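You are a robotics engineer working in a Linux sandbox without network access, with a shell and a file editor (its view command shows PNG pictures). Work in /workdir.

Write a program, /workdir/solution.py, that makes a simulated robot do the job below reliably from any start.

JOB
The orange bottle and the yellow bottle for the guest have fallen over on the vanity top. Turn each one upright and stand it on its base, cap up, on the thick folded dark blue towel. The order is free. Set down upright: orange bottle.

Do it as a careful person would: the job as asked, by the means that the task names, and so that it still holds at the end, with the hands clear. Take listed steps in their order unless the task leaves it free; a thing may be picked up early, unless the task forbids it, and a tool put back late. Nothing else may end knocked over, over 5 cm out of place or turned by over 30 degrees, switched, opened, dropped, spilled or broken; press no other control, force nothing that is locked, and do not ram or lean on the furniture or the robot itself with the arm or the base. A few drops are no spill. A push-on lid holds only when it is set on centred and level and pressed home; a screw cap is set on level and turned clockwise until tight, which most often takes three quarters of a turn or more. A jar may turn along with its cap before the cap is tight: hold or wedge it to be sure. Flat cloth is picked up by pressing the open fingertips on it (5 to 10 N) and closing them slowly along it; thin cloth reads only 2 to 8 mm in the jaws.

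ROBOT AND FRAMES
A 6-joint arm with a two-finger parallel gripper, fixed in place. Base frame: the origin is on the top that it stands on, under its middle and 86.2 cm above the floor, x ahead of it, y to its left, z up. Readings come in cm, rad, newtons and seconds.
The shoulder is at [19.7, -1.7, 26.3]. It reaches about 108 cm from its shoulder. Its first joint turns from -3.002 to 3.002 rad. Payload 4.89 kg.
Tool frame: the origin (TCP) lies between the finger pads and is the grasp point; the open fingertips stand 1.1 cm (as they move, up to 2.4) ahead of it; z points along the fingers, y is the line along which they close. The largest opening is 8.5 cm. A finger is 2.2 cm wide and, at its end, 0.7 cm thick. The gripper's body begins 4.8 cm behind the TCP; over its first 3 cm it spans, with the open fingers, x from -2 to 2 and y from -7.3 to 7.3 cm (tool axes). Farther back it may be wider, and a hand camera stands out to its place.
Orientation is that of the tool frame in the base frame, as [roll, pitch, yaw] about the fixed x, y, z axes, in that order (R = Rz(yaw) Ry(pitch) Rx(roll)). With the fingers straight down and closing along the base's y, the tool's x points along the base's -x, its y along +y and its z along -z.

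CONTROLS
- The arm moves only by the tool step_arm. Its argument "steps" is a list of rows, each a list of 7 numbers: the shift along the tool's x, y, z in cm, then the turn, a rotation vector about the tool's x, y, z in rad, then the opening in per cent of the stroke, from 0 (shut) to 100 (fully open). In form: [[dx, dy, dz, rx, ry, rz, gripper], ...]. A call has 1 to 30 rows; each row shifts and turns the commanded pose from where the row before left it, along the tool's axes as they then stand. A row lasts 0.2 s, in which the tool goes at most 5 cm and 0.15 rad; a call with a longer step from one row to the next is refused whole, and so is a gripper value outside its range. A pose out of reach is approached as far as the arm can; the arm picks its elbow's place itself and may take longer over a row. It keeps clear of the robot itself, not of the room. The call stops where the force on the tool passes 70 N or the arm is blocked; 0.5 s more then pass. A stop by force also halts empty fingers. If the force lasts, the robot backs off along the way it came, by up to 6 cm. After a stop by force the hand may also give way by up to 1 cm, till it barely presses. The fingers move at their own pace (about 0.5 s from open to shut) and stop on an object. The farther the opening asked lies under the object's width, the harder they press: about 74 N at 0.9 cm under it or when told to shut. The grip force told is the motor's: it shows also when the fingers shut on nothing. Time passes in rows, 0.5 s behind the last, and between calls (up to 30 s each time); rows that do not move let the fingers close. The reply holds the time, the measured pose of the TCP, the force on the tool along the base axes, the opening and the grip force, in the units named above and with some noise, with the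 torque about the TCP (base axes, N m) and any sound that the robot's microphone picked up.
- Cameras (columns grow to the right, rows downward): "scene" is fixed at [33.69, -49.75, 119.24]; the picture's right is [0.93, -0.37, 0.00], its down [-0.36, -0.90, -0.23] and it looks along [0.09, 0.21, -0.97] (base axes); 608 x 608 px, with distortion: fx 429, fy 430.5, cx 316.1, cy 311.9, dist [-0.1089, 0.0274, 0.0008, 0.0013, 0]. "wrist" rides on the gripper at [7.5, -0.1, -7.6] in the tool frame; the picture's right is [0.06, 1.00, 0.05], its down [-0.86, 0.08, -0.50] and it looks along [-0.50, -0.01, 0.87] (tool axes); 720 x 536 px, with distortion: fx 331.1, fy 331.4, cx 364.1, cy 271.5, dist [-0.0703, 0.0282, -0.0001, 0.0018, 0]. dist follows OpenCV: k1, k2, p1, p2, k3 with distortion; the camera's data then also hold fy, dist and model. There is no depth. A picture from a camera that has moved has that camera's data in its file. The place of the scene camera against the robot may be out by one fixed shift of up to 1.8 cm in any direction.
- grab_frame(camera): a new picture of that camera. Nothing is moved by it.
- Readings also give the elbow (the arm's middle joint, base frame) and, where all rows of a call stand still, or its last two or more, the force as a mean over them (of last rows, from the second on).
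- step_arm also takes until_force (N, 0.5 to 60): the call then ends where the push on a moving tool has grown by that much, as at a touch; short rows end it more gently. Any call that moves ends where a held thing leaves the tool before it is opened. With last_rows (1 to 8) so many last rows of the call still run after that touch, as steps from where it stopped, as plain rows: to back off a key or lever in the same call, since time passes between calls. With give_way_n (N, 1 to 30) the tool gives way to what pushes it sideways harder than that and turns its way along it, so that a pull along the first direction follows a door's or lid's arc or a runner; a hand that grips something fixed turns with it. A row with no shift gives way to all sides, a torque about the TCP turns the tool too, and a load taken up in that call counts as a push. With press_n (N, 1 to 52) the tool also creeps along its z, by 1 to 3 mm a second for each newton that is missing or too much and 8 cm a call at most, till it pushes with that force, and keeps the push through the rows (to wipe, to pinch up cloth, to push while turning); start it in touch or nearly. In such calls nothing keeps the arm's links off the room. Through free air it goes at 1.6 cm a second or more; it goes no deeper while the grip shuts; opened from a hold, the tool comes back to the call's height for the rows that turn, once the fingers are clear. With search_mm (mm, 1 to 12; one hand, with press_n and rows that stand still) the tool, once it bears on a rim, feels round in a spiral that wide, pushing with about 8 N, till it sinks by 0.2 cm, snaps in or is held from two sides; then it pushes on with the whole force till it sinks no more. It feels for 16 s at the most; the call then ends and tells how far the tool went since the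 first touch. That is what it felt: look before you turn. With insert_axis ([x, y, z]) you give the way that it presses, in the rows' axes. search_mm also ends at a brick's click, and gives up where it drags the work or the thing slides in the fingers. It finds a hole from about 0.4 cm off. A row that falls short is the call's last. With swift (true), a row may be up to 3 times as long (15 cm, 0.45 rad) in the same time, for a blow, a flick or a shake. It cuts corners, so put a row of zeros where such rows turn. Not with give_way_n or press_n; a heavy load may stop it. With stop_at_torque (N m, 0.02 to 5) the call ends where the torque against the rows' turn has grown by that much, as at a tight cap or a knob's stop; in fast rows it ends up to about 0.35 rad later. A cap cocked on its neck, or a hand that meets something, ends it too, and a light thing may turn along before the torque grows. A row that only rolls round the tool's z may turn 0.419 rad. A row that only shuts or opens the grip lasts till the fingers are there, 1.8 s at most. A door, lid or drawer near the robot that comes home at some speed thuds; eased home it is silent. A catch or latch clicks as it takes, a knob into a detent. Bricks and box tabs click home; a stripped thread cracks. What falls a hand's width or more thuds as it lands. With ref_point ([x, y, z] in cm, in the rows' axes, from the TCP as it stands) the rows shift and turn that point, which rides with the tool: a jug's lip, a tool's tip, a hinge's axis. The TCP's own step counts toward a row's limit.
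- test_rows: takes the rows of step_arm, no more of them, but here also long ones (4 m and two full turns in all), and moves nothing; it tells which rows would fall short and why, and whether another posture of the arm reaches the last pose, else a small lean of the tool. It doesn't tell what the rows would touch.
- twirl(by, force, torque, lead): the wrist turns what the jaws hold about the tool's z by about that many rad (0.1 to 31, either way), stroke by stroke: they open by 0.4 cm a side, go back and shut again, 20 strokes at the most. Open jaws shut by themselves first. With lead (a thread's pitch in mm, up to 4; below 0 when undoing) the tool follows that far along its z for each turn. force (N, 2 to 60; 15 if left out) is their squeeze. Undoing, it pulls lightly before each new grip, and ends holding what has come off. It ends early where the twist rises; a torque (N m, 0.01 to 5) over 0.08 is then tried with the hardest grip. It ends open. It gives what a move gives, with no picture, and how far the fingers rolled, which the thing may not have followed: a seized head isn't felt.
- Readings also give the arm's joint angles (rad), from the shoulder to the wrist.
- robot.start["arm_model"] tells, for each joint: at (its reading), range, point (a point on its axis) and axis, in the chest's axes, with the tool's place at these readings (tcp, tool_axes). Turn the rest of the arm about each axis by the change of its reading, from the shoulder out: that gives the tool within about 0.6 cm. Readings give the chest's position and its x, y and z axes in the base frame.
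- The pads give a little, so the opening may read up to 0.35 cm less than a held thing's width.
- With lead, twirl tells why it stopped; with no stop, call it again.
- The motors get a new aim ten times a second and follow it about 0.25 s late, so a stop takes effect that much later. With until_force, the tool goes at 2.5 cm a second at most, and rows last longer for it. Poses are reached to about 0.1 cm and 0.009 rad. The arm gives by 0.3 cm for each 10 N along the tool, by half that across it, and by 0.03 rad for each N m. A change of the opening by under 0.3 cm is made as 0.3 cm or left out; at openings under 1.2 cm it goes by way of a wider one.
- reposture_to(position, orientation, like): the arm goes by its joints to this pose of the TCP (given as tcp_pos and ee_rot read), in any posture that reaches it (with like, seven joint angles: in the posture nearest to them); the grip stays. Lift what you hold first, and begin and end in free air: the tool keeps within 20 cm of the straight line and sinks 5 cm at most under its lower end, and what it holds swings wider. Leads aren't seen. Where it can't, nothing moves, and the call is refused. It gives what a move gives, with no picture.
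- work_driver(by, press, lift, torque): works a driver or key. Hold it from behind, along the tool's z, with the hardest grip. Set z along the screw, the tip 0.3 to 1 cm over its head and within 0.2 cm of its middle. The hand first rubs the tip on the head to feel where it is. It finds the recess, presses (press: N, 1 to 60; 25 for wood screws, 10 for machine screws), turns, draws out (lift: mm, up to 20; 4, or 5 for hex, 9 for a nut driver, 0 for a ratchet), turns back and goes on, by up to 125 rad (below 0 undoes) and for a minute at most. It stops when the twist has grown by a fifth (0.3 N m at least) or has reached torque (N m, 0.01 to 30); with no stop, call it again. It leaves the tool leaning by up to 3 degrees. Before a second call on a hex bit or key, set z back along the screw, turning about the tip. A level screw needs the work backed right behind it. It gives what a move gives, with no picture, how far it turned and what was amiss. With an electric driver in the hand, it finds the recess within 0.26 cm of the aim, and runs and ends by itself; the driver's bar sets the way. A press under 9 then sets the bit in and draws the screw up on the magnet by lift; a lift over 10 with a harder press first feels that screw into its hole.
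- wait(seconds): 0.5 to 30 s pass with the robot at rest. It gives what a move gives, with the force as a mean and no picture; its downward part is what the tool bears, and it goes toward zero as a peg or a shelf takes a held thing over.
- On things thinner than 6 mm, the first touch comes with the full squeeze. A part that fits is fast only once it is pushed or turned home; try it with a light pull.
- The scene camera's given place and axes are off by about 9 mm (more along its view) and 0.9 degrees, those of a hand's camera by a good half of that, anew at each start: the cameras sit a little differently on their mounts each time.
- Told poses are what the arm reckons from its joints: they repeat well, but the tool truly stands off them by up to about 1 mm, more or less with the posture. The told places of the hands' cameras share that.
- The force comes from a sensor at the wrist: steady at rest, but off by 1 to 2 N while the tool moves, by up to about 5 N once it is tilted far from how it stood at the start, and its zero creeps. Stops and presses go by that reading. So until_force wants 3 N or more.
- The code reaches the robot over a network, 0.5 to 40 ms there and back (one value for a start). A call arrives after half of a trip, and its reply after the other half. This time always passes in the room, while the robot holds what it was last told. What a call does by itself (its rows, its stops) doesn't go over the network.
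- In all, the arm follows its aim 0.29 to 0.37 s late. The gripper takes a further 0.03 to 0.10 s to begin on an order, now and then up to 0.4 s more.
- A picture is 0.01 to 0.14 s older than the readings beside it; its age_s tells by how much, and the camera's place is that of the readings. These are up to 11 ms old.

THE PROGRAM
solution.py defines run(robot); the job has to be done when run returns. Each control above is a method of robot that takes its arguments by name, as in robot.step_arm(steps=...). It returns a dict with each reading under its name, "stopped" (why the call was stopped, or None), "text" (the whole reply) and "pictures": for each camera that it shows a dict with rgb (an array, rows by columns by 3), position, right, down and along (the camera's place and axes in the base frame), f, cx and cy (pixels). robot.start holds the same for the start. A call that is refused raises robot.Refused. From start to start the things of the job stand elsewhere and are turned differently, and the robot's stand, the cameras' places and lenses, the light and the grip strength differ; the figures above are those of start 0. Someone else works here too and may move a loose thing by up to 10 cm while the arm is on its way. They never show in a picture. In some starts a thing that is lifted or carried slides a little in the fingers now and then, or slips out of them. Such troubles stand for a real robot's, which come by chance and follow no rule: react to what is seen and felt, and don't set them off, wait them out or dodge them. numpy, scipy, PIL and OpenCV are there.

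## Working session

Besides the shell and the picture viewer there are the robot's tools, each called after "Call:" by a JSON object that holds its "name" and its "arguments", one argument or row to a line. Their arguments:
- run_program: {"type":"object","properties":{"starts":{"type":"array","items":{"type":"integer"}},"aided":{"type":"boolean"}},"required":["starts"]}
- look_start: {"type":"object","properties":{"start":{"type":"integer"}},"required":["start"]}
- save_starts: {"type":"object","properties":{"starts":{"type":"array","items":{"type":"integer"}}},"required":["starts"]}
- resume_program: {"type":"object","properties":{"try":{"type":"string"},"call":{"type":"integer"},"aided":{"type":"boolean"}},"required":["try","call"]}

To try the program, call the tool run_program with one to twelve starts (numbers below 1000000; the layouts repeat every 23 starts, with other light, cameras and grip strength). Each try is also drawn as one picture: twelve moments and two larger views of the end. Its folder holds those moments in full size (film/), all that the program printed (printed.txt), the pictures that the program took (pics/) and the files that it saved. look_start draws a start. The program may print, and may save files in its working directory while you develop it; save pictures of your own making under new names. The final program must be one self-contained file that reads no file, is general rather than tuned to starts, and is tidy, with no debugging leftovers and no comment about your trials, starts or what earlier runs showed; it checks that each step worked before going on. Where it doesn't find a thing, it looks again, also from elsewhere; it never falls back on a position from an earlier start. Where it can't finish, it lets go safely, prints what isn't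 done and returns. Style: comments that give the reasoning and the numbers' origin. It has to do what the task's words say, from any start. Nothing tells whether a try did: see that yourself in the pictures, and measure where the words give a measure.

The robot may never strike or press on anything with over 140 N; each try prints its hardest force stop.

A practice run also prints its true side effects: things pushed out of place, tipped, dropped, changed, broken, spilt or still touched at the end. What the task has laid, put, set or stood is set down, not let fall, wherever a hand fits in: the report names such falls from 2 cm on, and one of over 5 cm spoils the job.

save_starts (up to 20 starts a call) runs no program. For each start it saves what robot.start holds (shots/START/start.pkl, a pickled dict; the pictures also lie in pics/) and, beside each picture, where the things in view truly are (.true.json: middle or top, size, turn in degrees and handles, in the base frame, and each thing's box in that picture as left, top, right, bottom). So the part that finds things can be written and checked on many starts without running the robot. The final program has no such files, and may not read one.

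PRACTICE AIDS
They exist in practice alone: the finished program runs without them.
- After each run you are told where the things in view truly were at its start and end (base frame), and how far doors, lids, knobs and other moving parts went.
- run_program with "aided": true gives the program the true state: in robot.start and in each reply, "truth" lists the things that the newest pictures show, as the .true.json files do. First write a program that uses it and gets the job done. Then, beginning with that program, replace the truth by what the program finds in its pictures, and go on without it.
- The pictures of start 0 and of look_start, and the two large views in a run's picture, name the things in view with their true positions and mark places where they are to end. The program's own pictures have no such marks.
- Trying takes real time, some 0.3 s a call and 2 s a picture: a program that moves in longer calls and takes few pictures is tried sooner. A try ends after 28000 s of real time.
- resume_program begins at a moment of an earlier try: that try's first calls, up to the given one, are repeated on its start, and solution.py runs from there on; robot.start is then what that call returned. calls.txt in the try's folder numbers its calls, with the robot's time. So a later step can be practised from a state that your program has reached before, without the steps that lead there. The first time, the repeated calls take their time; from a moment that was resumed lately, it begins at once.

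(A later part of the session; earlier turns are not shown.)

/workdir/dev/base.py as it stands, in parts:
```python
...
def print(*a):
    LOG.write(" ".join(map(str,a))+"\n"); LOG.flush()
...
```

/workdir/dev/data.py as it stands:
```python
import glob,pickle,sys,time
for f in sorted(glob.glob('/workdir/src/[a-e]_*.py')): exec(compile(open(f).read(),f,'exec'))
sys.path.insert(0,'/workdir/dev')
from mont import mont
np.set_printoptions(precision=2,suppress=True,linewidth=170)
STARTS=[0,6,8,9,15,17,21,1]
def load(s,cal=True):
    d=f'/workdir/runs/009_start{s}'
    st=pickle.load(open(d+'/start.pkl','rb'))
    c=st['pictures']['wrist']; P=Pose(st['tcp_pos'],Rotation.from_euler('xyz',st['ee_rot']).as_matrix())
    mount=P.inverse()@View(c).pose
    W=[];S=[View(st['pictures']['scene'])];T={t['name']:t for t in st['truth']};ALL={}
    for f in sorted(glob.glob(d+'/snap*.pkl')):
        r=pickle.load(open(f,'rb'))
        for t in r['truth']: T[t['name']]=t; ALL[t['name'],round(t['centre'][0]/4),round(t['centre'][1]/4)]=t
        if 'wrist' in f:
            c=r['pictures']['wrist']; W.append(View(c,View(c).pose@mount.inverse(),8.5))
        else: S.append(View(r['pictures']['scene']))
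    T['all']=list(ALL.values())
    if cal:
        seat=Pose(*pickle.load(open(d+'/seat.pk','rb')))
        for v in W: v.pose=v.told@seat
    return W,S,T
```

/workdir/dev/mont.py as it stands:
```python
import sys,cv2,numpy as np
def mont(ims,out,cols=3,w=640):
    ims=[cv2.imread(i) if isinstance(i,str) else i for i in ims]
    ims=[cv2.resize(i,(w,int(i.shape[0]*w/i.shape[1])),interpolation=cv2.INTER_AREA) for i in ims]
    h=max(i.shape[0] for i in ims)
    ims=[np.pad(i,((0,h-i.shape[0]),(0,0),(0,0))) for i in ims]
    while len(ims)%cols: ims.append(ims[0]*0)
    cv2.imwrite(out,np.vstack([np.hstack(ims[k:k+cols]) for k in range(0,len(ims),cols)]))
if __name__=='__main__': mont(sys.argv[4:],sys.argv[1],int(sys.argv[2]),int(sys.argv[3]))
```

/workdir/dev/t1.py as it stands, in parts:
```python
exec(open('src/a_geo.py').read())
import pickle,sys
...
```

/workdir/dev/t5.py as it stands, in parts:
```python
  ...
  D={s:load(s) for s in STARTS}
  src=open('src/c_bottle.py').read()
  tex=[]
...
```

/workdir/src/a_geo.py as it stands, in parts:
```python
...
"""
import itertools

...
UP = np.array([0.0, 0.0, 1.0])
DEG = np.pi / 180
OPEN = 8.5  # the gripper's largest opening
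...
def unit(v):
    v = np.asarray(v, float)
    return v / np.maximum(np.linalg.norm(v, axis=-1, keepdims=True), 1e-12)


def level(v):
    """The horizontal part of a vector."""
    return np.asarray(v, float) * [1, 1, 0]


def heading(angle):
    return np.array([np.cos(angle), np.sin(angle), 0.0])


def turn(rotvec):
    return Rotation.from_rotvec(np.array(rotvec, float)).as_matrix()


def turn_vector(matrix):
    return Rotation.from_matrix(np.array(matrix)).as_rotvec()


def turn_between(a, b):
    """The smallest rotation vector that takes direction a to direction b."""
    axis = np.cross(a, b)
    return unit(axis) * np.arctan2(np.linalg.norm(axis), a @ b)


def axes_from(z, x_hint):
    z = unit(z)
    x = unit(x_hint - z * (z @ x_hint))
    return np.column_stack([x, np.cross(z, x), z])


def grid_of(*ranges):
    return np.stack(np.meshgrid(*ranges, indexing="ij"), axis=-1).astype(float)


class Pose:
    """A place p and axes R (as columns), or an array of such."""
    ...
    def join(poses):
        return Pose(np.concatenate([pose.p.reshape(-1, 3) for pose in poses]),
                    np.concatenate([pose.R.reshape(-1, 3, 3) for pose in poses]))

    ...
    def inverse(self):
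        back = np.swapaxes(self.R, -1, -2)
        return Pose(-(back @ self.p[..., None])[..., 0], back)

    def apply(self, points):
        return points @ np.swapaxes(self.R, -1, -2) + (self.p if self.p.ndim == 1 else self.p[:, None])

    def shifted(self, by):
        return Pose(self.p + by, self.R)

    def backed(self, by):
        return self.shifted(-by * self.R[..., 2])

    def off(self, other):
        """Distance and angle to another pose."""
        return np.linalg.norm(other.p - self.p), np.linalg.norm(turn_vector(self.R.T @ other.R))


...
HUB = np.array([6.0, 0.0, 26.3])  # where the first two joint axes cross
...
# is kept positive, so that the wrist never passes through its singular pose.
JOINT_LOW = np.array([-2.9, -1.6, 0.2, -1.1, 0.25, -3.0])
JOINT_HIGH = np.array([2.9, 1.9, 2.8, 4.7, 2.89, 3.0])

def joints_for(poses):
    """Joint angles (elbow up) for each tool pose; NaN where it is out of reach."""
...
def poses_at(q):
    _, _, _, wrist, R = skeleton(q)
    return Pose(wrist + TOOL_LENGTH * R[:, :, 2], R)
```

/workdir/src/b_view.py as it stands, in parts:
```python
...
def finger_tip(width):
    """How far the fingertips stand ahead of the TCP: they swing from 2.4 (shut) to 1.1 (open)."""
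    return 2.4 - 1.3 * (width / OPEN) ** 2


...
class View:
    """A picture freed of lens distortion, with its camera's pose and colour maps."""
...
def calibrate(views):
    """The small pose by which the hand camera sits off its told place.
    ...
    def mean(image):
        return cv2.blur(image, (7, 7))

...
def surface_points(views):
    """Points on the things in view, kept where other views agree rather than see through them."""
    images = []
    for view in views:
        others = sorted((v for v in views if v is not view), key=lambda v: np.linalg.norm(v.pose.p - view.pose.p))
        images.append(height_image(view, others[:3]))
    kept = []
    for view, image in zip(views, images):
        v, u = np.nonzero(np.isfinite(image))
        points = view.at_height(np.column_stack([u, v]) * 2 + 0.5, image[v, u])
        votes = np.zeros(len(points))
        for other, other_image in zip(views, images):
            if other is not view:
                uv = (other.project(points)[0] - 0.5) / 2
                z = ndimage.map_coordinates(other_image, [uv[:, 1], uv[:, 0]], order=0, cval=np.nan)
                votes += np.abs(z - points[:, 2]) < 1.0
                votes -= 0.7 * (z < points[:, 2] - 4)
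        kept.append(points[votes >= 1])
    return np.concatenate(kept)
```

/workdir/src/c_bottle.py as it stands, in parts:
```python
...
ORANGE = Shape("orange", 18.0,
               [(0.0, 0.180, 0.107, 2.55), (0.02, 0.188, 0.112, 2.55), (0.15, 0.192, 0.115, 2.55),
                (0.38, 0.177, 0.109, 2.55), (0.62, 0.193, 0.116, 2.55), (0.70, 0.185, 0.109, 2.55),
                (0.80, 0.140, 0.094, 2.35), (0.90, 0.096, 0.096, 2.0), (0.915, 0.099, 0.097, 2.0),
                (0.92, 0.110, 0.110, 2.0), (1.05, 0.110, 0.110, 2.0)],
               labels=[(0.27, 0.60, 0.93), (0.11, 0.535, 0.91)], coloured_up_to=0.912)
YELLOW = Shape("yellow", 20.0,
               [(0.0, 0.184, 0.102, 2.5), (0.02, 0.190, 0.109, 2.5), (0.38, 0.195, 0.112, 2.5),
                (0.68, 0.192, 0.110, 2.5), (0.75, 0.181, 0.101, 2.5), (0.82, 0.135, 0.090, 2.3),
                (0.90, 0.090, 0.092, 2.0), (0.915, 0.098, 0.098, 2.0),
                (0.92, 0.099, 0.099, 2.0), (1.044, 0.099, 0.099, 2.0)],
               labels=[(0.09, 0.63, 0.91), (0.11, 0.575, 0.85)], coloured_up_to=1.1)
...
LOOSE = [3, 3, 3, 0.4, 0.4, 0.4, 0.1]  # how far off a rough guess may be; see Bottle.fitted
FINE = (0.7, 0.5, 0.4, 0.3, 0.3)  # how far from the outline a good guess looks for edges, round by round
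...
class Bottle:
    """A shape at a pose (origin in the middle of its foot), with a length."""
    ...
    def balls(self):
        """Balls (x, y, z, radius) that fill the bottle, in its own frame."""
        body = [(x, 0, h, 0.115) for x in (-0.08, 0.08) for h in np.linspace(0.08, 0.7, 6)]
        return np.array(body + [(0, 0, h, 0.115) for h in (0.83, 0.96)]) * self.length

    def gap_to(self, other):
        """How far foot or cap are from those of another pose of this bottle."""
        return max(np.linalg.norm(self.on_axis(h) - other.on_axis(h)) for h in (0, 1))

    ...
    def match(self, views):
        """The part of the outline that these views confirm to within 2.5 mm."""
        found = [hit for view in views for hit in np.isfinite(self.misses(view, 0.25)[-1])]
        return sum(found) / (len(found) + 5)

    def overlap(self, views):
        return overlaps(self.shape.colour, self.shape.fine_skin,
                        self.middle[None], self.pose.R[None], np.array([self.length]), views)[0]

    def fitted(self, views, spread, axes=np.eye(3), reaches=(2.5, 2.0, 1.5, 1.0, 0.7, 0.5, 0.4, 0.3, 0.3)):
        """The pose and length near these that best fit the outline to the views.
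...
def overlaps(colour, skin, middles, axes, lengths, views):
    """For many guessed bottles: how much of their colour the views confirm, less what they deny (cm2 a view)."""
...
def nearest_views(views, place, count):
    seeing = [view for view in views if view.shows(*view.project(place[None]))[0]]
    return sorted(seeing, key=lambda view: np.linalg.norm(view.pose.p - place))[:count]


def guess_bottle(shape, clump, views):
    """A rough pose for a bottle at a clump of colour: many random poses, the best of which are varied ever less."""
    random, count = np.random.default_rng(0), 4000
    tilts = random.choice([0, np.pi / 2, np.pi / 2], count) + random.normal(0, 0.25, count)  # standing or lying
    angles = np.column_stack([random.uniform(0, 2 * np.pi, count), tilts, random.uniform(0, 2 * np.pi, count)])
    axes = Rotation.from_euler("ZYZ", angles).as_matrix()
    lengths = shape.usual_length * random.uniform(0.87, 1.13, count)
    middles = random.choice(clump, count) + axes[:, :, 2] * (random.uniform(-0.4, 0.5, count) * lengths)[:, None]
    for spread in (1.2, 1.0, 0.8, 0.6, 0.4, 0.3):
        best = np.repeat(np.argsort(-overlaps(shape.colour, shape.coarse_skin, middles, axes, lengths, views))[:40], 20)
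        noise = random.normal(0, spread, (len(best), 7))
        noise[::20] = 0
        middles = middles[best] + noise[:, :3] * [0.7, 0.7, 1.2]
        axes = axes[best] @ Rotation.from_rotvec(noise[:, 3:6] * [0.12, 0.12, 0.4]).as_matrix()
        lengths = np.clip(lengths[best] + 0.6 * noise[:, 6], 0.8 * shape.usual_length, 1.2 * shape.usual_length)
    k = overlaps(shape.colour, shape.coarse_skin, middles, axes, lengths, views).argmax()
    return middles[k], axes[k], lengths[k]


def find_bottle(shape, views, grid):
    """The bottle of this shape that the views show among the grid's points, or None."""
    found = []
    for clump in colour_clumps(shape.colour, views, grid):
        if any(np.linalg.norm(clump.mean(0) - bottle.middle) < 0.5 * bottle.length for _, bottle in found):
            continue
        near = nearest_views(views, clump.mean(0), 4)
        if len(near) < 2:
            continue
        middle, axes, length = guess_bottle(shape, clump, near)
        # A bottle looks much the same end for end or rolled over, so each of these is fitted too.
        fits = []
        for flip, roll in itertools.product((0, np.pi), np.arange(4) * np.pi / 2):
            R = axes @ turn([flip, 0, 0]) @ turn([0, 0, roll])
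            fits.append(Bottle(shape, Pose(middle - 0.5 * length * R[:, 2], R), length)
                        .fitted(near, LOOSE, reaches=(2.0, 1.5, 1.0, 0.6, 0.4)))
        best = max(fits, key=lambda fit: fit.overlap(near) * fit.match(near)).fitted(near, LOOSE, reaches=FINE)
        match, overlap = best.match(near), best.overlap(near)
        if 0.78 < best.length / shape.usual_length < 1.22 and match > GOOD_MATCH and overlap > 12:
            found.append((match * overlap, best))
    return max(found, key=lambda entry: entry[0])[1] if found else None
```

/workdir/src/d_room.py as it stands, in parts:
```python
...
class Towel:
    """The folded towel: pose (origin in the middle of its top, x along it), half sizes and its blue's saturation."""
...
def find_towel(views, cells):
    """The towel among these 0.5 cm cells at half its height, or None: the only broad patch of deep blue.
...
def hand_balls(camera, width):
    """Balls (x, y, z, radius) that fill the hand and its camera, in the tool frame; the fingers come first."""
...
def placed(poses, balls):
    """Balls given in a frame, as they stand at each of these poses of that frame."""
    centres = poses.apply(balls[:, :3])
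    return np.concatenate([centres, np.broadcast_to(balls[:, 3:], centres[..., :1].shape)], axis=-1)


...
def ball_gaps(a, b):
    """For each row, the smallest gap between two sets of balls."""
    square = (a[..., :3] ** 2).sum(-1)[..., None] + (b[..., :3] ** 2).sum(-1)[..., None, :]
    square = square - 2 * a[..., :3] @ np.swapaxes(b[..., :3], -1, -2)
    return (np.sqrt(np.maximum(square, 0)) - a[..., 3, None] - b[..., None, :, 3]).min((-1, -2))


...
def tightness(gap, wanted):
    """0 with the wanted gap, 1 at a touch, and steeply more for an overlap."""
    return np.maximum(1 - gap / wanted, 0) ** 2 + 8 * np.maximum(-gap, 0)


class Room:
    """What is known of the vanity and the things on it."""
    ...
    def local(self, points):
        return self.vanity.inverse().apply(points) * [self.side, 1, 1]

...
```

View /workdir/tmp/b.png

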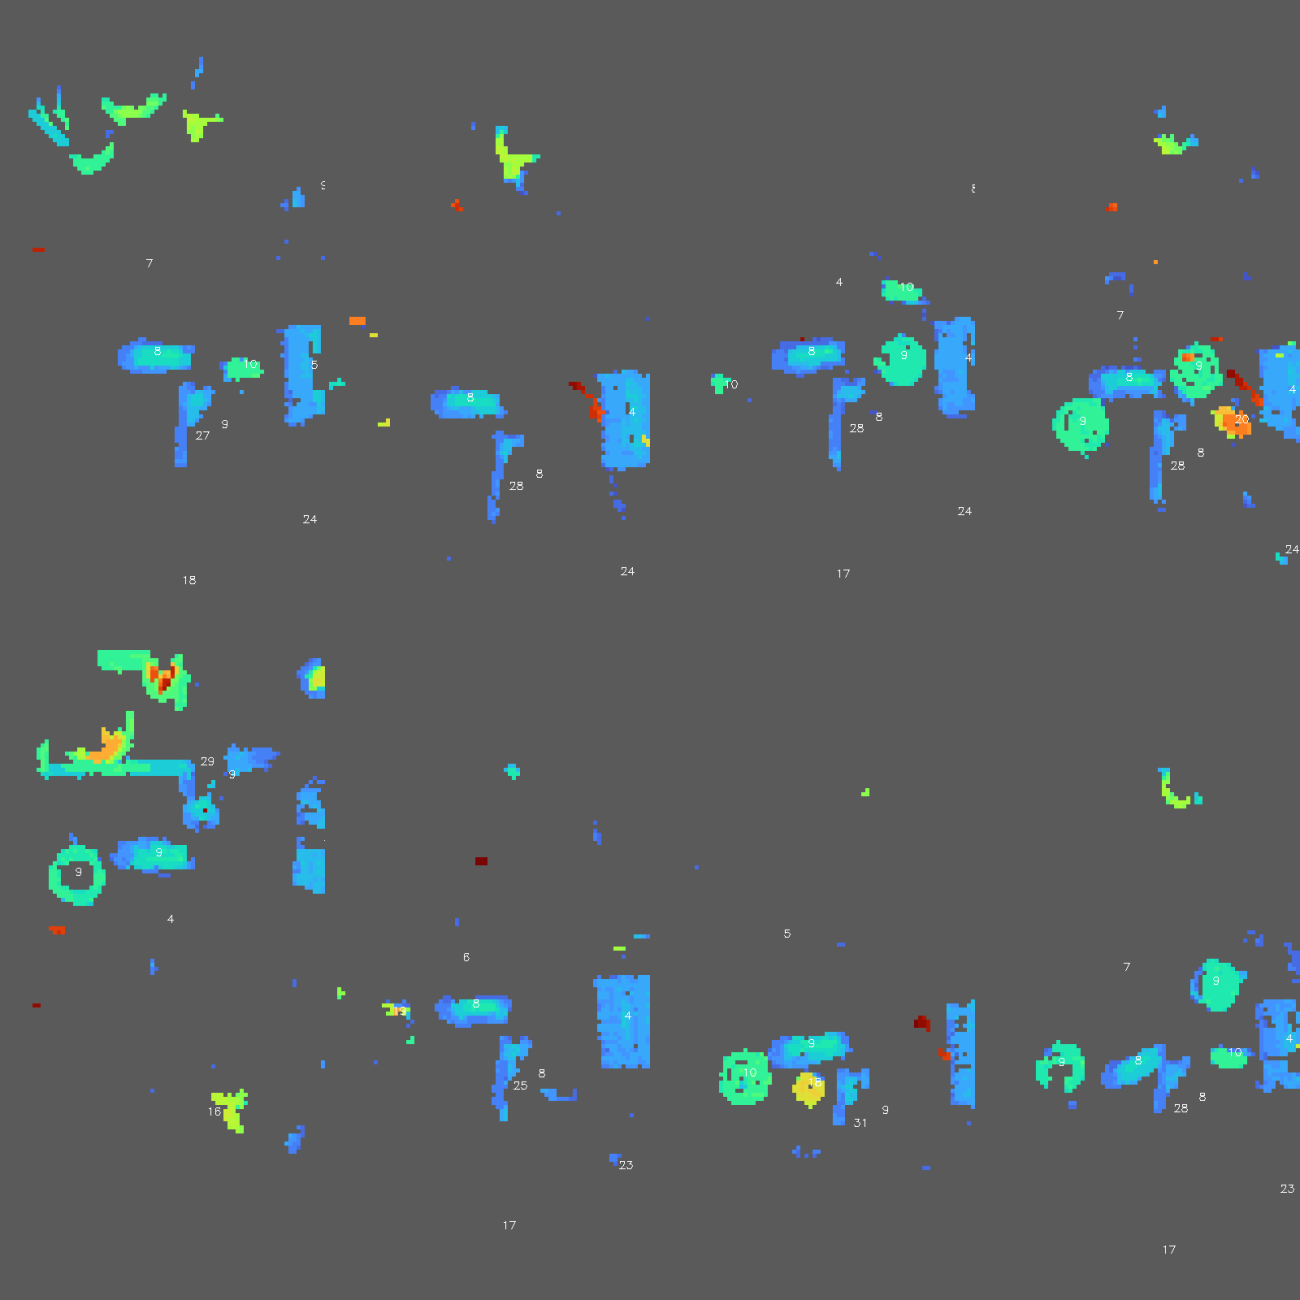

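```bash
cd /workdir && python - <<'E'
import pickle,numpy as np
Q=[]
for s in range(26):
    st=pickle.load(open(f'shots/{s}/start.pkl','rb'));Q.append(st['joint angles'])
Q=np.array(Q);print(Q.min(0),Q.max(0));m=st['arm_model'];print(m.keys() if isinstance(m,dict) else type(m))
print([j['range'] for j in m['joints']]);print(list(st))
E
grep -h "fall short\|would" runs/*/log.txt runs/*/printed.txt | head -3 | cut -c1-500; grep -h "^grip" runs/*/log.txt runs/*/printed.txt | awk '{print $2,$(NF-1),$NF}' | sort | uniq -c | sort -rn | head -12
```

```text
[-1.695 -0.328  0.     1.47   1.588  1.569 -1.695] [0.834 0.29  0.    2.136 1.897 1.573 0.833]
dict_keys(['at', 'range', 'point', 'axis', 'slides', 'tcp', 'tool_axes'])
{'stopped': None, 'text': 'would fall short: row 1 (row 1: joint 3 at its end (1 is at the shoulder); short by 4.1 cm and 0.0 rad; no clear posture reaches the last pose from here)', 'would fall short': 'row 1 (row 1: joint 3 at its end (1 is at the shoulder); short by 4.1 cm and 0.0 rad; no clear posture reaches the last pose from here)', 'truth': [{'name': 'shower gel bottle', 'centre': [69.9, 11.8, 2.3], 'size': [7.5, 4.7, 19.5], 'yaw': 101.0, 'tilt': 90, 'foot_top_z': [-0.2, 4.8]}, {'name': 
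     14 100 8.52 0.1
      6 100 8.52 0.0
      5 60 5.16 0.1
      3 62 5.24 0.0
      3 60 5.16 0.0
      2 8.53 gripper_width: 8.53
      2 62 5.33 0.0
      2 62 5.28 0.0
      2 62 5.16 0.1
      2 62 5.12 0.1
      2 100 8.45 0.1
      2 0 4.51 23.8Traceback (most recent call last):
  File "<stdin>", line 6, in <module>
KeyError: 'joints'
```

```bash
cd /workdir && python - <<'E'
import pickle,numpy as np
st=pickle.load(open(f'shots/0/start.pkl','rb'));print(st['arm_model']['range'],list(st))
E
grep -h "^grip 0\|^grip [1-5][0-9]" runs/*/log.txt runs/*/printed.txt | awk '{print $2,$(NF-1),$NF}' | tr '\n' ';'
```

```text
[[-2.96706, 2.96706], [-1.65806, 1.95477], [0.0, 0.0], [0.03491, 2.86234], [-1.15192, 4.76475], [-2.96706, 2.96706], [-3.05433, 3.05433]] ['stopped', 'text', 't', 'tcp_pos', 'ee_rot', 'ft_force', 'ft_torque', 'gripper_width', 'finger_force', 'joint angles', 'elbow', 'chest position', 'chest axes', 'pictures', 'arm_model']
0 4.49 23.1;100 8.52 0.1;0 4.51 23.5;100 8.52 0.1;0 4.49 23.2;100 8.52 0.0;0 4.44 23.9;100 8.52 0.1;0 4.44 23.5;100 8.52 0.1;0 4.51 23.9;100 8.52 0.1;0 4.39 23.2;100 8.52 0.0;0 0.0 18.2;100 8.52 0.0;0 0.0 19.2;100 8.4 0.0;0 2.76 23.9;100 8.36 0.0;0 0.0 19.3;100 8.4 0.1;0 0.0 13.6;100 8.23 0.2;0 0.0 10.1;100 8.16 0.1;0 0.76 2.1;100 8.45 0.1;0 0.0 13.9;100 8.45 0.1;0 0.0 19.3;100 8.28 0.0;0 0.0 16.6;100 8.36 0.1;0 0.0 18.1;100 8.52 0.1;0 4.49 24.4;100 8.52 0.1;0 3.96 23.4;100 8.52 0.0;0 4.51 23.8;100 8.52 0.1;0 4.49 24.1;100 8.52 0.1;0 4.51 23.8;100 8.52 0.0;0 4.49 23.8;100 8.52 0.1;0 4.51 24.3;100 8.52 0.1;0 4.49 23.2;100 8.52 0.1;0 4.56 23.9;100 8.47 0.1;0 4.49 23.5;100 8.52 0.1;0 4.49 23.6;100 8.52 0.1;0 4.49 23.4;55 4.72 0.1;45 4.49 22.9;38 4.49 23.2;50 4.49 22.9;100 8.52 0.0;
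```

```bash
cd /workdir && python - <<'E'
s=open('src/a_geo.py').read()
s=s.replace("JOINT_LOW = np.array([-2.9, -1.6, 0.2, -1.1, 0.25, -3.0])\nJOINT_HIGH = np.array([2.9, 1.9, 2.8, 4.7, 2.89, 3.0])","JOINT_LOW = np.array([-2.94, -1.63, 0.12, -1.12, 0.15, -3.03])\nJOINT_HIGH = np.array([2.94, 1.93, 2.83, 4.73, 2.94, 3.03])")
s=s.replace("    return np.array([np.cos(angle), np.sin(angle), 0.0])","    return np.stack([np.cos(angle), np.sin(angle), np.zeros_like(angle)], axis=-1)")
open('src/a_geo.py','w').write(s)

s=open('src/c_bottle.py').read()
i=s.index("        fits = []\n");j=s.index("        match, overlap =")
s=s[:i]+'''        fits = []
        for flip, roll in itertools.product((0, np.pi), np.arange(6) * np.pi / 3):
            R = axes @ turn([flip, 0, 0]) @ turn([0, 0, roll])
            fits.append(Bottle(shape, Pose(middle - 0.5 * length * R[:, 2], R), length))
        for keep, reaches in ((4, (2.0, 1.5, 1.0, 0.7)), (1, (1.5, 1.0, 1.0) + FINE)):
            fits = [fit.fitted(near, LOOSE, reaches=reaches) for fit in fits]
            fits = sorted(fits, key=lambda fit: -fit.overlap(near) * fit.match(near))[:keep]
        best = fits[0]
'''+s[j:]
s=s.replace('''        middle, axes, length = guess_bottle(shape, clump, near)
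''','''        middle, axes, length, overlap = guess_bottle(shape, clump, near)
        if overlap < 12:
            continue
''').replace('''    k = overlaps(shape.colour, shape.coarse_skin, middles, axes, lengths, views).argmax()
    return middles[k], axes[k], lengths[k]''','''    scores = overlaps(shape.colour, shape.coarse_skin, middles, axes, lengths, views)
    k = scores.argmax()
    return middles[k], axes[k], lengths[k], scores[k]''')
open('src/c_bottle.py','w').write(s)
s=open('src/b_view.py').read()
s=s.replace("others[:3]","others[:4]")
open('src/b_view.py','w').write(s)
E
cat > src/e_plan.py <<'E'


# ---------------------------------------------------------------- planning

STAND_OFF = 8.0  # the hand comes and goes along its z by this much, which frees the fingers from a bottle
LIFT = 4.0  # a bottle goes straight up by this much before it is carried off
HOVER = 2.0  # and waits this far over the towel
SEAT_DEPTH = 3.5  # how far its foot sinks into the towel when pressed


@dataclass
class Grip:
    cost: float
    take: Pose  # the tool's pose for gripping
    hold: Pose  # the tool's pose in the bottle's frame once the jaws have squared it
    width: float


def roomy(width):
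    """The opening at which the fingers pass a bottle of this width freely."""
    return min(OPEN, width + 3.0)


def strain(q):
    """A cost for joints near the end of their range, which would leave no room for corrections."""
    spare = np.minimum(q - JOINT_LOW, JOINT_HIGH - q)
    return (np.maximum(1 - spare / 0.3, 0) ** 2).sum(1)


def pose_costs(room, stages, bottle=None):
    """For alternatives that each pass through these stages (poses, opening, hold): their cost, infinite if out of reach."""
    joints = [joints_for(poses) for poses, _, _ in stages]
    sound = np.all([np.abs(q - joints[0]).max(1) < 1.0 for q in joints], axis=0)
    costs = np.full(len(sound), np.inf)
    if sound.any():
        costs[sound] = np.max([room.crowding(q[sound], width, bottle, hold) + strain(q[sound])
                               for q, (_, width, hold) in zip(joints, stages)], axis=0)
    return costs


def watch_pose(room, eye, target, twist=0.0):
    """A tool pose from which the hand camera sees the target, as near to this eye and twist as it can be."""
    out = unit(level(eye - HUB))
    easy = level(HUB) + 50 * out + 55 * UP
    poses, costs = [], []
    for pull, more in itertools.product(np.linspace(0, 1, 15), (0, 0.4, -0.4, 0.8, -0.8)):
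        place = eye + pull * (easy - eye)
        R = turn(turn_between(-UP, unit(target - place))) @ axes_from(-UP, turn(UP * (twist + more)) @ np.cross(UP, out))
        poses.append(Pose(place, R @ turn([-8 * DEG, 0, 0])))  # aimed low, as the fingers hide the picture's foot
        costs.append(2 * pull + 0.5 * abs(more))
    tools = Pose.join(poses) @ room.camera.inverse()
    return tools[np.argmin(costs + pose_costs(room, [(tools, OPEN, None)]))]


def grips_for(room, bottle):
    """The best few ways to grip a bottle by its body, as it lies or stands."""
    lying = bottle.lean > 45 * DEG
    frame = bottle.pose
    if lying:  # a slight roll is left to the jaws, so that both fingertips stay off the table
        up = frame.R.T @ UP
        roll = (np.arctan2(up[1], up[0]) + 45 * DEG) % (90 * DEG) - 45 * DEG
        frame = frame @ Pose(np.zeros(3), turn(UP * np.clip(roll, -12 * DEG, 12 * DEG)))
    # The hand comes from one of the four sides, tilted toward the cap, at a height on the
    # bottle, stopping a little short of its axis, with the camera toward the cap or the foot.
    face, tilt, height, short, camera = grid_of(range(4), np.arange(0, 56, 5) * DEG, (0.4, 0.5, 0.6, 0.68, 0.74),
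                                                (0.3, 0.7, 1.1, 1.5), (1, -1)).reshape(-1, 5).T
    toward, cos, sin = heading(face * 90 * DEG), np.cos(tilt)[:, None], np.sin(tilt)[:, None]
    z, x = -cos * toward - sin * UP, camera[:, None] * (cos * UP - sin * toward)
    holds = Pose(np.outer(height * bottle.length, UP) + short[:, None] * toward, np.stack([x, np.cross(z, x), z], -1))
    broad = face % 2 == 1
    widths = 2 * bottle.length * np.where(broad, *bottle.shape.section(height).T[:2])
    palm = ball_gaps(placed(holds, hand_balls(room.camera, OPEN)[FINGER_BALLS:]), bottle.balls())
    costs = tightness(palm, 1.0) + 0.2 * short ** 2 + 2 * np.maximum(widths - 7.0, 0)
    # A lying bottle is taken near its centre of mass, a standing one above it and by its flat faces.
    costs += 6 * (height - 0.42) ** 2 + 3 * broad * (height - 0.4) if lying else 3 * (height - 0.66) ** 2 + broad
    usable = np.nonzero((palm > 0.2) & (widths < OPEN - 0.4))[0]

    # Where the wrist cannot meet the bottle squarely, the hand comes askew and the jaws turn the bottle.
    k, skew = (a.ravel() for a in np.meshgrid(usable, np.array([0, 6, -6, 12, -12, 24, -24, 36, -36]) * DEG))
    square = frame @ holds[k]
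    takes = Pose(square.p, turn(np.outer(skew, UP)) @ square.R)
    costs = costs[k] + (np.abs(skew) / (14 * DEG if lying else 22 * DEG)) ** 1.5
    tips = (takes.p + finger_tip(widths[k])[:, None] * takes.R[:, :, 2])[:, 2]
    tips -= 1.1 * np.abs(takes.R[:, 2, 0]) + (widths[k] / 2 + 0.7) * np.abs(takes.R[:, 2, 1])
    costs += tightness(tips - room.table, 0.7)
    sound = (costs < 6) & (takes.R[:, 2, 2] < (-0.5 if lying else 0.1))
    k, takes, costs = k[sound], takes[sound], costs[sound]
    if not len(k):
        return []
    costs += pose_costs(room, [(poses, OPEN, None) for poses in
                               (takes, takes.backed(STAND_OFF), takes.shifted(LIFT * UP))], bottle)
    grips = {}
    for i in np.argsort(costs)[:np.isfinite(costs).sum()]:
        kind = face[k[i]], tilt[k[i]], camera[k[i]], lying and height[k[i]] > 0.55
        if kind not in grips and len(grips) < 10:
            grips[kind] = Grip(costs[i], takes[i], holds[k[i]], widths[k[i]])
    return list(grips.values())


def towel_spots(room):
    """Places for a bottle's foot on the towel, and a cost that grows toward its sloping rim."""
    flat = grid_of(np.arange(-7.5, 8, 1.5), np.arange(-4, 5, 2), [0]).reshape(-1, 3)
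    spots = room.towel.pose.apply(flat)
    inside = room.towel.inside(spots)
    costs = 3 * tightness(inside - 3.0, 4.0) + 0.03 * flat[:, 1] ** 2 + tightness(room.local(spots)[:, 1] - 3, 3.0)
    return spots[inside > 3.5], costs[inside > 3.5]


def stands_for(room, bottle, hold, width, spots):
    """For each spot, the best pose of the held bottle upright on the towel's top, and its cost."""
    yaws = turn(np.outer(np.arange(0, 360, 12) * DEG, UP))
    stands = Pose.join([Pose(spots[:, None], yaws)])
    seated = (stands @ hold).shifted(-SEAT_DEPTH * UP)
    costs = pose_costs(room, [(seated, roomy(width), hold),
                              (seated.shifted((SEAT_DEPTH + HOVER) * UP), width, hold),
                              (seated.backed(STAND_OFF).shifted(2 * UP), roomy(width), None)], bottle)
    best = costs.reshape(len(spots), -1).argmin(1) + np.arange(len(spots)) * len(yaws)
    return stands[best], costs[best]


def choices_for(room, bottle, grips, spots, spot_costs):
    """(cost, grip, standing pose) for each grip and spot that can be reached, the best first."""
    choices = []
    for grip in grips:
        stands, costs = stands_for(room, bottle, grip.hold, grip.width, spots)
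        choices += [(grip.cost + costs[k] + spot_costs[k], grip, stands[k]) for k in np.nonzero(np.isfinite(costs))[0]]
    return sorted(choices, key=lambda choice: choice[0])


def plans_for(room, bottle, grips, later=None):
    """As choices_for over the whole towel, but leaving room for a bottle that comes later."""
    spots, spot_costs = towel_spots(room)
    choices = choices_for(room, bottle, grips, spots, spot_costs)
    later_grips = grips_for(room, later)[:5] if later else []
    if not later_grips:
        return choices
    later_choices = choices_for(room, later, later_grips, spots, spot_costs)
    if not later_choices:
        return choices
    later_costs = np.array([cost for cost, _, _ in later_choices])
    later_spots = np.array([stand.p for _, _, stand in later_choices])

    def pair_cost(choice):
        return choice[0] + (later_costs + tightness(np.linalg.norm(later_spots - choice[2].p, axis=1) - 7, 4.5)).min()

    # The likeliest few are worked through with this bottle standing in the other's way.
    per_spot = {}
    for choice in sorted(choices, key=pair_cost):
        per_spot.setdefault(tuple(choice[2].p), choice)
    plans = []
    for cost, grip, stand in list(per_spot.values())[:8]:
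        then = copy.copy(room)
        then.bottles = {**room.bottles, bottle.shape: bottle.at(stand.shifted(-SEAT_DEPTH * UP))}
        apart = np.linalg.norm(spots - stand.p, axis=1)
        rest = spot_costs + tightness(apart - 7, 4.5)
        free = np.argsort(rest)[:10]
        after = choices_for(then, later, later_grips, spots[free], rest[free])
        plans.append((cost + (after[0][0] if after else 20), grip, stand))
    return sorted(plans, key=lambda plan: plan[0]) + sorted(choices, key=pair_cost)


def line(start, goal, ease=np.linspace(0, 1, 21)[:, None]):
    return Pose(start.p + ease * (goal.p - start.p), start.R @ turn(ease * turn_vector(start.R.T @ goal.R)))


def route(room, start, goal, width, bottle=None, hold=None):
    """The best of several arched paths between two tool poses and how much tighter it gets than at its ends.

    The tool goes straight and turns either way round, or goes as the joints take it.
    """
    t = np.linspace(0, 1, 81)[:, None]
    ease = 3 * t ** 2 - 2 * t ** 3
    ends = joints_for(Pose.join([start, goal]))
    if np.isnan(ends).any():
        return None, np.inf
    pointer = UP if hold is None else hold.R.T @ UP  # what is tipped no more than needed: the bottle, or the tool
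    swing = turn_between(start.R @ pointer, goal.R @ pointer)
    twist = turn_vector(start.R.T @ turn(-swing) @ goal.R) @ pointer
    ways = [Pose(start.p + ease * (goal.p - start.p), turn(ease * swing) @ start.R @ turn(ease * angle * pointer))
            for angle in (twist, twist - np.copysign(2 * np.pi, twist))]
    ways.append(poses_at(ends[0] + ease * (ends[1] - ends[0])))
    best = np.inf, None, np.inf
    for way, arch, aside in itertools.product(ways, (0, 7, 14, 22, 32, 44), (0, 16, -16)):
        path = way.shifted(3 * t * (1 - t) * arch * UP + 3 * ease * (1 - ease) * aside * room.vanity.R[:, 1])
        q = joints_for(path)
        steps = np.abs(np.diff(q, axis=0)).max(1)
        cost = 0.006 * (arch + abs(aside)) + 0.05 * steps.sum()
        if not (steps.max() < 0.25 and cost < best[0]):
            continue
        crowding = room.crowding(q, width, bottle, hold)
        cost += crowding.max() + 2 * crowding.mean() + 0.3 * strain(q).max()
        if hold is not None:  # should the bottle slip, it is to land on the top, not on the floor
            cost += 0.05 * np.maximum(10 - room.local(path.p)[:, 1], 0).mean()
        if cost < best[0]:
            best = cost, path, crowding.max() - crowding[[0, -1]].max()
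    return best[1:]
E
cat > src/f_arm.py <<'E'


# --------------------------------------------------------------------- arm

class Trouble(Exception):
    """A step did not work out; the job goes on from a new look."""


def rows_along(poses, opening):
    """The rows of step_arm that lead from each of these poses to the next."""
    steps = poses[:-1].inverse() @ poses[1:]
    return np.column_stack([steps.p, turn_vector(steps.R), np.full(len(steps), opening)]).tolist()


def paced(path, pace):
    """Poses along a path, at most pace cm (and a like turn of tool and joints) apart, closer at both ends."""
    steps = path[:-1].inverse() @ path[1:]
    turns = turn_vector(steps.R)
    joints = np.nan_to_num(np.abs(np.diff(joints_for(path), axis=0)).max(1))
    sizes = np.max([np.linalg.norm(steps.p, axis=1), 34 * np.linalg.norm(turns, axis=1), 25 * joints], axis=0)
    gone = np.concatenate([[0], np.cumsum(sizes + 1e-9)]) / pace
    rows = np.ones(int(np.ceil(gone[-1])))
    if pace > 1:
        rows = np.concatenate([[0.3, 0.65], rows[1:], [0.65, 0.3]])
    at = np.interp(np.concatenate([[0], np.cumsum(rows)]) / rows.sum() * gone[-1], gone, np.arange(len(gone)))
    k = np.minimum(at.astype(int), len(steps) - 1)
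    part = (at - k)[:, None]
    return path[k] @ Pose(part * steps.p[k], turn(part * turns[k]))


class Arm:
    """The robot's controls, in poses and centimetres."""

    def __init__(self, robot):
        self.robot = robot
        self.reading = robot.start
        self.opening = 100.0  # per cent, as last asked
        self.seat = Pose(np.zeros(3), np.eye(3))
        self.told_camera = self.pose.inverse() @ self.look().told

    @property
    def pose(self):
        return Pose(self.reading["tcp_pos"], Rotation.from_euler("xyz", self.reading["ee_rot"]).as_matrix())

    @property
    def width(self):
        return self.reading["gripper_width"]

    def look(self):
        view = View(self.robot.grab_frame(camera="wrist")["pictures"]["wrist"], self.pose, self.width)
        view.pose = view.told @ self.seat
        return view

    def overview(self):
        return View(self.robot.grab_frame(camera="scene")["pictures"]["scene"])

    def rest(self, seconds=0.5):
        """Stand still; gives the mean upward force on the tool."""
        self.reading = self.robot.wait(seconds=seconds)
        return self.reading["mean force"][2]

    def grip(self, width):
        self.opening = float(np.clip(100 * width / OPEN, 0, 100))
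        self.reading = self.robot.step_arm(steps=[[0, 0, 0, 0, 0, 0, self.opening]] * 3)

    def can_follow(self, poses):
        """Whether the robot itself expects to reach these poses, one after the other."""
        poses = poses[np.unique(np.linspace(0, len(poses) - 1, 28).round().astype(int))]
        try:
            reply = self.robot.test_rows(steps=rows_along(Pose.join([self.pose, poses]), self.opening))
        except self.robot.Refused:
            return False
        return "row" not in str(reply.get("would fall short"))

    def follow(self, path, pace, **guard):
        """Go along a path at pace cm a row; gives why the robot stopped, if it did."""
        rows = rows_along(paced(path, pace), self.opening)
        for k in range(0, len(rows), 30):
            self.reading = self.robot.step_arm(steps=rows[k:k + 30], **guard)
            if self.reading["stopped"]:
                return self.reading["stopped"]
        return None

    def go(self, path, pace, **guard):
        """As follow, where the hand has to arrive."""
        stopped = self.follow(path, pace, **guard)
        distance, angle = self.pose.off(path[-1])
        if stopped or distance > 1.0 or angle > 4 * DEG:
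            raise Trouble(f"the hand ended {distance:.1f} cm short of its goal ({stopped or 'not stopped'})")
E
cat > src/g_job.py <<'E'


# --------------------------------------------------------------------- job

SHAPES = (ORANGE, YELLOW)  # the lying one first, while no tall bottle stands where it is turned
PRESS = 20.0  # packs the soft towel into a level seat; a bottle that is only set on it may topple
STRAIGHT = 5 * DEG  # a bottle that leans more than this is seated again
UPRIGHT = 9 * DEG  # and one that leans more than this does not count as standing


class Job:
    def __init__(self, robot):
        self.arm = Arm(robot)
        self.room = Room(self.arm.overview(), self.arm.told_camera)
        self.sights = {}  # for each shape, the views in which it was last found
        self.held = None  # the shape in the jaws
        self.calibrated = False

    # Moving and looking

    def travel(self, goal, bottle=None, hold=None):
        path, tighter = route(self.room, self.arm.pose, goal, self.arm.width, bottle, hold)
        if tighter > 6:
            raise Trouble("there is no clear way for the hand")
        self.arm.go(path, 4.5 if hold is None else 3.0)
        self.arm.rest()

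    def watch(self, eye, target, twist=0.0):
        self.travel(watch_pose(self.room, eye, target, twist))
        return self.arm.look()

    def survey(self, offset=0.0):
        """Look over the whole top within reach, and map it."""
        room, arm = self.room, self.arm
        # The camera zigzags, so that no straight edge runs along all of its steps, and the hand twists.
        zigzag = (0, -7, 7, 0, -7, 7, 0, -7, 7, -1)
        twists = (0.8, 0.5, 0.1, -0.3, -0.6, -0.6, -0.3, 0.1, 0.3, 0.0)
        stops = [([26 + 58 * part, 12 + 12 * part + aside + offset, 52], [14 + 84 * part, 24 + 8 * part, 10 * part], twist)
                 for part, aside, twist in zip(np.linspace(0, 1, len(zigzag)), zigzag, twists)]
        views = [self.watch(room.at(eye), room.at(target), twist) for eye, target, twist in reversed(stops)]
        if not self.calibrated:
            arm.seat, self.calibrated = calibrate(views), True
            room.camera = arm.told_camera @ arm.seat
            for view in views:
                view.pose = view.told @ arm.seat
        points = surface_points(views)
        low = points[np.abs(points[:, 2]) < 2.5, 2]
        if len(low):
            room.table = np.percentile(low, 25)  # the rest are on the face cloth and the cords
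        self.study(views, (-8, 122), (-6, room.MIRROR))
        room.map(points)

    def look_round(self, place):
        """Look at what is near a place, from three sides."""
        target = level(place) + UP * max(place[2], 8)
        first = np.arctan2(*(self.arm.pose.p - place)[1::-1])
        views = [self.watch(target + 15 * heading(first + k * 120 * DEG) + 36 * UP, target) for k in range(3)]
        x, y, _ = self.room.local(place)
        self.study(views, (x - 24, x + 24), (max(y - 24, -6), min(y + 24, self.room.MIRROR)))

    def study(self, views, along, across):
        """Find towel and bottles in this part of the top; what was there and is not found is forgotten."""
        room = self.room

        def cells(step, heights):
            return room.at(grid_of(np.arange(*along, step), np.arange(*across, step), room.table + np.array(heights)))

        def covered(place, margin):
            x, y, _ = room.local(place)
            return along[0] + margin < x < along[1] - margin and across[0] < y < across[1] - margin

        if room.towel is None or covered(room.towel.pose.p, 14):
            room.towel = find_towel(views, cells(0.5, [Towel.THICKNESS / 2])[:, :, 0])
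        for shape in SHAPES:
            if shape not in room.bottles or covered(room.bottles[shape].middle, 0):
                room.bottles.pop(shape, None)
                bottle = find_bottle(shape, views, cells(1.5, np.arange(1, 32, 1.5)))
                if bottle:
                    room.bottles[shape], self.sights[shape] = bottle, nearest_views(views, bottle.middle, 4)

    def stands(self, shape):
        """Whether this bottle was last seen upright on the towel."""
        bottle, towel = self.room.bottles.get(shape), self.room.towel
        return bool(bottle and towel and bottle.lean < UPRIGHT and towel.inside(bottle.pose.p) > 2.5
                    and bottle.pose.p[2] < towel.pose.p[2] + 1)

    # Taking a bottle

    def later(self, shape):
        """The other bottle, if it has yet to come onto the towel."""
        return next((b for other, b in self.room.bottles.items() if other is not shape and not self.stands(other)), None)

    def choose(self, bottle):
        """The best grip and standing pose for which the robot confirms the whole way."""
        room = self.room
        for cost, grip, stand in plans_for(room, bottle, grips_for(room, bottle), self.later(bottle.shape))[:40]:
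            there, tighter = route(room, self.arm.pose, grip.take.backed(STAND_OFF), OPEN)
            lifted, over = grip.take.shifted(LIFT * UP), (stand @ grip.hold).shifted(HOVER * UP)
            carry, tighter_held = route(room, lifted, over, grip.width, bottle, grip.hold)
            if max(tighter, tighter_held) < 3:
                seated = over.shifted(-(HOVER + SEAT_DEPTH + 0.5) * UP)
                if self.arm.can_follow(Pose.join([there[10::10], grip.take, carry[::5], seated, seated.backed(STAND_OFF)])):
                    return grip, stand
        raise Trouble(f"no way was found to take the {bottle.shape.colour} bottle to the towel")

    def confirm(self, bottle):
        """The bottle as a new, close picture shows it; it has to be about where it was."""
        view = self.arm.look()
        seen = bottle.fitted([view], [0.6, 0.6, 0.3, 0.04, 0.04, 0.1, 0.01], reaches=(1.5, 1.0) + FINE)
        if seen.gap_to(bottle) > 1.5 or seen.match([view]) < 0.5:
            raise Trouble(f"the {bottle.shape.colour} bottle is not where it was")
        self.room.bottles[bottle.shape] = seen
        return seen

    def take(self, bottle, grip):
        """Grip the bottle and lift it; gives the bottle's pose in the tool frame."""
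        arm = self.arm
        self.travel(grip.take.backed(STAND_OFF))
        seen = self.confirm(bottle)
        change = seen.pose @ bottle.pose.inverse()
        place = change.apply(grip.take.p)
        place[2] = max(place[2], grip.take.p[2] - 0.2)
        take = Pose(place, turn(UP * turn_vector(change.R)) @ grip.take.R)
        arm.go(Pose.join([line(arm.pose, take.backed(STAND_OFF - 1)), line(take.backed(STAND_OFF - 1), take)]),
               0.5, until_force=7)
        self.grip_and_lift(bottle.shape, grip.width, LIFT)

    def grip_and_lift(self, shape, width, lift):
        arm = self.arm
        arm.grip(0)
        if not width - 1.0 < arm.width < width + 1.5:
            raise Trouble(f"the jaws shut to {arm.width:.1f} cm on a bottle of {width:.1f} cm")
        self.held = shape
        arm.go(line(arm.pose, arm.pose.shifted(lift * UP)), 1.2)
        arm.rest()

    def check_hold(self, bottle, hold):
        """The tool's pose in the held bottle's frame, as the hand camera shows it now."""
        if self.arm.width < 2.5:
            raise Trouble(f"the {bottle.shape.colour} bottle has slipped out of the fingers")
        view, tool = self.arm.look(), self.arm.pose
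        expected = bottle.at(tool @ hold.inverse())
        axes = axes_from(expected.axis, tool.R[:, 1])  # x: across the jaws, which allow no play that way
        seen = expected.fitted([view], [0.2, 1, 1, 0.2, 0.05, 0.2, 0.005], axes, reaches=(1.5, 1.0) + FINE)
        return seen.pose.inverse() @ tool

    # Standing it on the towel

    def carry(self, bottle, hold, stand):
        """Bring the held bottle over its place, upright; gives the hold as it is then."""
        for _ in range(4):
            self.travel((stand @ hold).shifted(HOVER * UP), bottle, hold)
            hold = self.check_hold(bottle, hold)
            now = bottle.at(self.arm.pose @ hold.inverse())
            if now.gap_to(bottle.at(stand.shifted(HOVER * UP))) < 0.5:
                break
        return hold

    def seat(self, bottle, hold):
        """Press the bottle into the towel, then ease off until the towel bears little more than its weight."""
        arm, room = self.arm, self.room
        free = arm.rest()

        def foot():
            return (arm.pose @ hold.inverse()).p[2]

        def shift(by, pace, **guard):
            return arm.follow(line(arm.pose, arm.pose.shifted(by * UP)), pace, **guard)

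        if shift(room.towel.pose.p[2] - 1.0 - foot(), 0.5, until_force=8):
            raise Trouble("the bottle met something above the towel")
        shift(room.table + 0.6 - foot(), 0.17, until_force=PRESS)
        push = arm.rest(1.0) - free
        if push < 5:
            raise Trouble("the bottle found nothing to stand on")
        for _ in range(5):
            if push < 7:  # a bottle weighs up to 5 N
                break
            shift(np.clip((push - 4) / 30, 0.15, 0.6), 0.2)
            push = arm.rest() - free

    def let_go(self, bottle, hold):
        """Open the jaws in two stages; gives the bottle as it then stands."""
        arm = self.arm
        held, width = bottle.at(arm.pose @ hold.inverse()), arm.width
        arm.grip(width + 0.7)
        arm.grip(roomy(width))
        self.held = None
        arm.rest(1.5)
        return held.fitted([arm.look()], [1, 1, 0.3, 0.15, 0.15, 0.1, 0.005], reaches=(1.5, 1.0) + FINE)

    def withdraw(self):
        arm = self.arm
        arm.go(line(arm.pose, arm.pose.backed(STAND_OFF).shifted(1.5 * UP)), 1.2)
        arm.grip(OPEN)

    def stand_up(self, shape):
        bottle = self.room.bottles[shape]
        grip, stand = self.choose(bottle)
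        self.take(bottle, grip)
        bottle = self.room.bottles[shape]
        hold = self.check_hold(bottle, grip.hold)
        hold = self.carry(bottle, hold, stand)
        self.seat(bottle, hold)
        self.room.bottles[shape] = self.let_go(bottle, hold)
        self.withdraw()

    def do(self):
        self.survey()
        for shape in SHAPES:
            self.stand_up(shape)
        self.look_round(self.room.towel.pose.p)


def run(robot):
    Job(robot).do()
E
sed -i 's/^import itertools/import copy\nimport itertools\nfrom dataclasses import dataclass/' src/a_geo.py
cat > dev/t11.py <<'E'
exec(open('dev/data.py').read())
def getroom(d):
    r=Room.__new__(Room);r.vanity=Pose(*d['vanity']);r.side=d['side'];r.camera=Pose(*d['camera']);r.table=d['table'];t=d['towel'];r.towel=Towel(Pose(*t[:2]),*t[2:])
    r.bottles={sh:Bottle(sh,Pose(*b[:2]),b[2]) for sh,b in zip((ORANGE,YELLOW),d['bottles'])};r.map(d['P']);return r
def gd(g,b): return 'c%.2f tilt%.0f h%.2f s%.1f cam%+.0f w%.1f'%(g.cost,np.degrees(np.arcsin(-g.hold.R[2,2])),g.hold.p[2]/b.length,np.linalg.norm(g.hold.p[:2]),np.sign(g.hold.R[2,0]),g.width)
if __name__=='__main__':
  for s,d in pickle.load(open('tmp/rooms.pkl','rb')).items():
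    P=d['P'];hi=P[P[:,2]>2];n=cKDTree(hi).query_ball_point(hi,2.5,return_length=True);d['P']=hi[n>150]
    r=getroom(d)
    for sh,later in ((ORANGE,r.bottles[YELLOW]),(YELLOW,None)):
        b=r.bottles[sh];t0=time.time();G=grips_for(r,b);t1=time.time();pl=plans_for(r,b,G,later);t2=time.time()
        if not pl: print(s,sh.colour,'NONE',len(G));continue
        c,g,st=pl[0];over=(st@g.hold).shifted(UP*HOVER)
        path,ti=route(r,g.take.shifted(UP*LIFT),over,g.width,b,g.hold)
        print(s,sh.colour,'%.2f'%c,gd(g,b),'uv',r.towel.pose.inverse().apply(st.p)[:2],joints_for(g.take)[0],joints_for(over)[0],'route %.2f z%.0f'%(ti,path.p[:,2].max() if path else -1),'t %.1f %.1f %.1f'%(t1-t0,t2-t1,time.time()-t2))
        r.bottles[sh]=b.at(st.shifted(-3*UP))
E
python dev/t11.py
```

```text
0 orange 3.82 c0.21 tilt0 h0.60 s0.3 cam+1 w3.9 uv [ 1.5 -2. ] [-0.96  0.44  2.33  2.78  1.57 -0.25] [-1.64  0.6   2.01  1.04  1.54  0.  ] route 0.00 z18 t 0.3 2.3 0.1
0 yellow 1.57 c0.10 tilt45 h0.68 s0.7 cam-1 w4.2 uv [-4.5  2. ] [-0.73  0.86  1.36  3.01  1.54 -0.02] [-1.05  0.11  2.16  1.69  2.13  2.47] route 0.00 z27 t 0.5 0.6 0.1
6 orange 0.51 c0.02 tilt0 h0.40 s0.3 cam+1 w6.3 uv [4.5 2. ] [-0.15  0.7   1.87  2.62  1.56 -0.14] [-1.25  0.54  2.48  1.44  0.83  0.  ] route 0.00 z18 t 0.3 2.7 0.1
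6 yellow 0.20 c0.04 tilt20 h0.74 s0.3 cam-1 w4.2 uv [-4.5 -0. ] [0.08 1.3  0.7  3.24 1.64 0.03] [0.16 0.48 1.79 1.22 2.39 2.74] route 0.00 z30 t 0.2 0.9 0.1
8 orange 0.70 c0.07 tilt35 h0.40 s0.3 cam-1 w6.4 uv [-4.5  0. ] [ 0.32  0.82  2.26  3.66  1.88 -2.7 ] [-0.78  0.21  2.35  1.78  0.95 -2.62] route 0.01 z15 t 0.4 2.8 0.0
8 yellow 0.30 c0.04 tilt30 h0.74 s0.3 cam-1 w4.2 uv [4.5 0. ] [0.2  0.9  1.44 3.39 1.59 0.02] [0.25 0.43 1.81 1.49 2.39 2.47] route 0.00 z30 t 0.5 1.0 0.1
9 orange 0.52 c0.13 tilt10 h0.50 s0.3 cam+1 w3.8 uv [4.5 0. ] [-0.05  0.65  1.93  2.7   1.57 -0.02] [ 0.17  0.54  2.07  1.31  2.43 -0.21] route 0.00 z18 t 0.3 2.6 0.0
9 yellow 0.08 c0.04 tilt35 h0.74 s0.3 cam-1 w4.3 uv [-4.5  0. ] [0.09 1.08 0.97 3.02 1.63 0.04] [-0.08  0.36  1.84  1.36  2.13  2.69] route 0.00 z30 t 0.2 0.9 0.0
15 orange 0.41 c0.04 tilt25 h0.40 s0.3 cam-1 w6.3 uv [-6.  0.] [-0.52  0.65  1.87  2.1   1.81 -0.49] [-0.47  0.99  1.37  2.69  0.46 -1.2 ] route 0.00 z17 t 0.3 2.6 0.0
15 yellow 0.03 c0.02 tilt40 h0.68 s0.3 cam-1 w4.4 uv [ 4.5 -0. ] [-1.11 -0.06  2.36  1.83  2.34  2.21] [-0.35  0.6   1.88  3.19  1.01 -0.56] route 0.00 z30 t 0.8 0.9 0.0
17 orange 0.74 c0.02 tilt15 h0.40 s0.3 cam+1 w3.2 uv [ 4.5 -0. ] [ 0.07  0.65  2.08  3.04  1.56 -0.05] [ 0.12  0.6   1.96  1.33  2.26 -0.22] route 0.00 z13 t 0.4 2.6 0.1
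17 yellow 0.22 c0.04 tilt45 h0.68 s0.3 cam-1 w3.9 uv [-3.  0.] [0.25 0.92 1.26 2.97 1.63 0.05] [-0.71  0.18  2.1   1.57  1.2  -2.74] route 0.00 z27 t 0.5 0.8 0.1
21 orange 0.55 c0.26 tilt5 h0.40 s0.3 cam+1 w7.1 uv [-4.5  0. ] [-0.    0.59  2.17  2.88  1.58  0.06] [-0.51  0.76  1.67  0.95  1.35  0.02] route 0.00 z15 t 0.3 2.5 0.0
21 yellow 0.20 c0.04 tilt25 h0.74 s0.3 cam-1 w4.7 uv [ 4.5 -0. ] [0.23 1.14 0.92 3.23 1.6  0.02] [0.43 0.02 2.37 1.78 2.6  2.25] route 0.10 z46 t 0.2 0.9 0.1
1 orange 0.54 c0.02 tilt10 h0.40 s0.3 cam+1 w3.9 uv [4.5 0. ] [ 0.05  0.68  1.94  2.78  1.53 -0.23] [ 0.2   0.71  1.75  1.07  1.99 -0.08] route 0.00 z14 t 0.3 2.4 0.0
1 yellow 0.14 c0.03 tilt40 h0.68 s0.3 cam-1 w4.5 uv [-4.5  0. ] [0.2  1.04 1.04 2.97 1.63 0.05] [-0.82 -0.05  2.35  1.63  0.95 -2.5 ] route 0.00 z29 t 0.4 0.6 0.0
```

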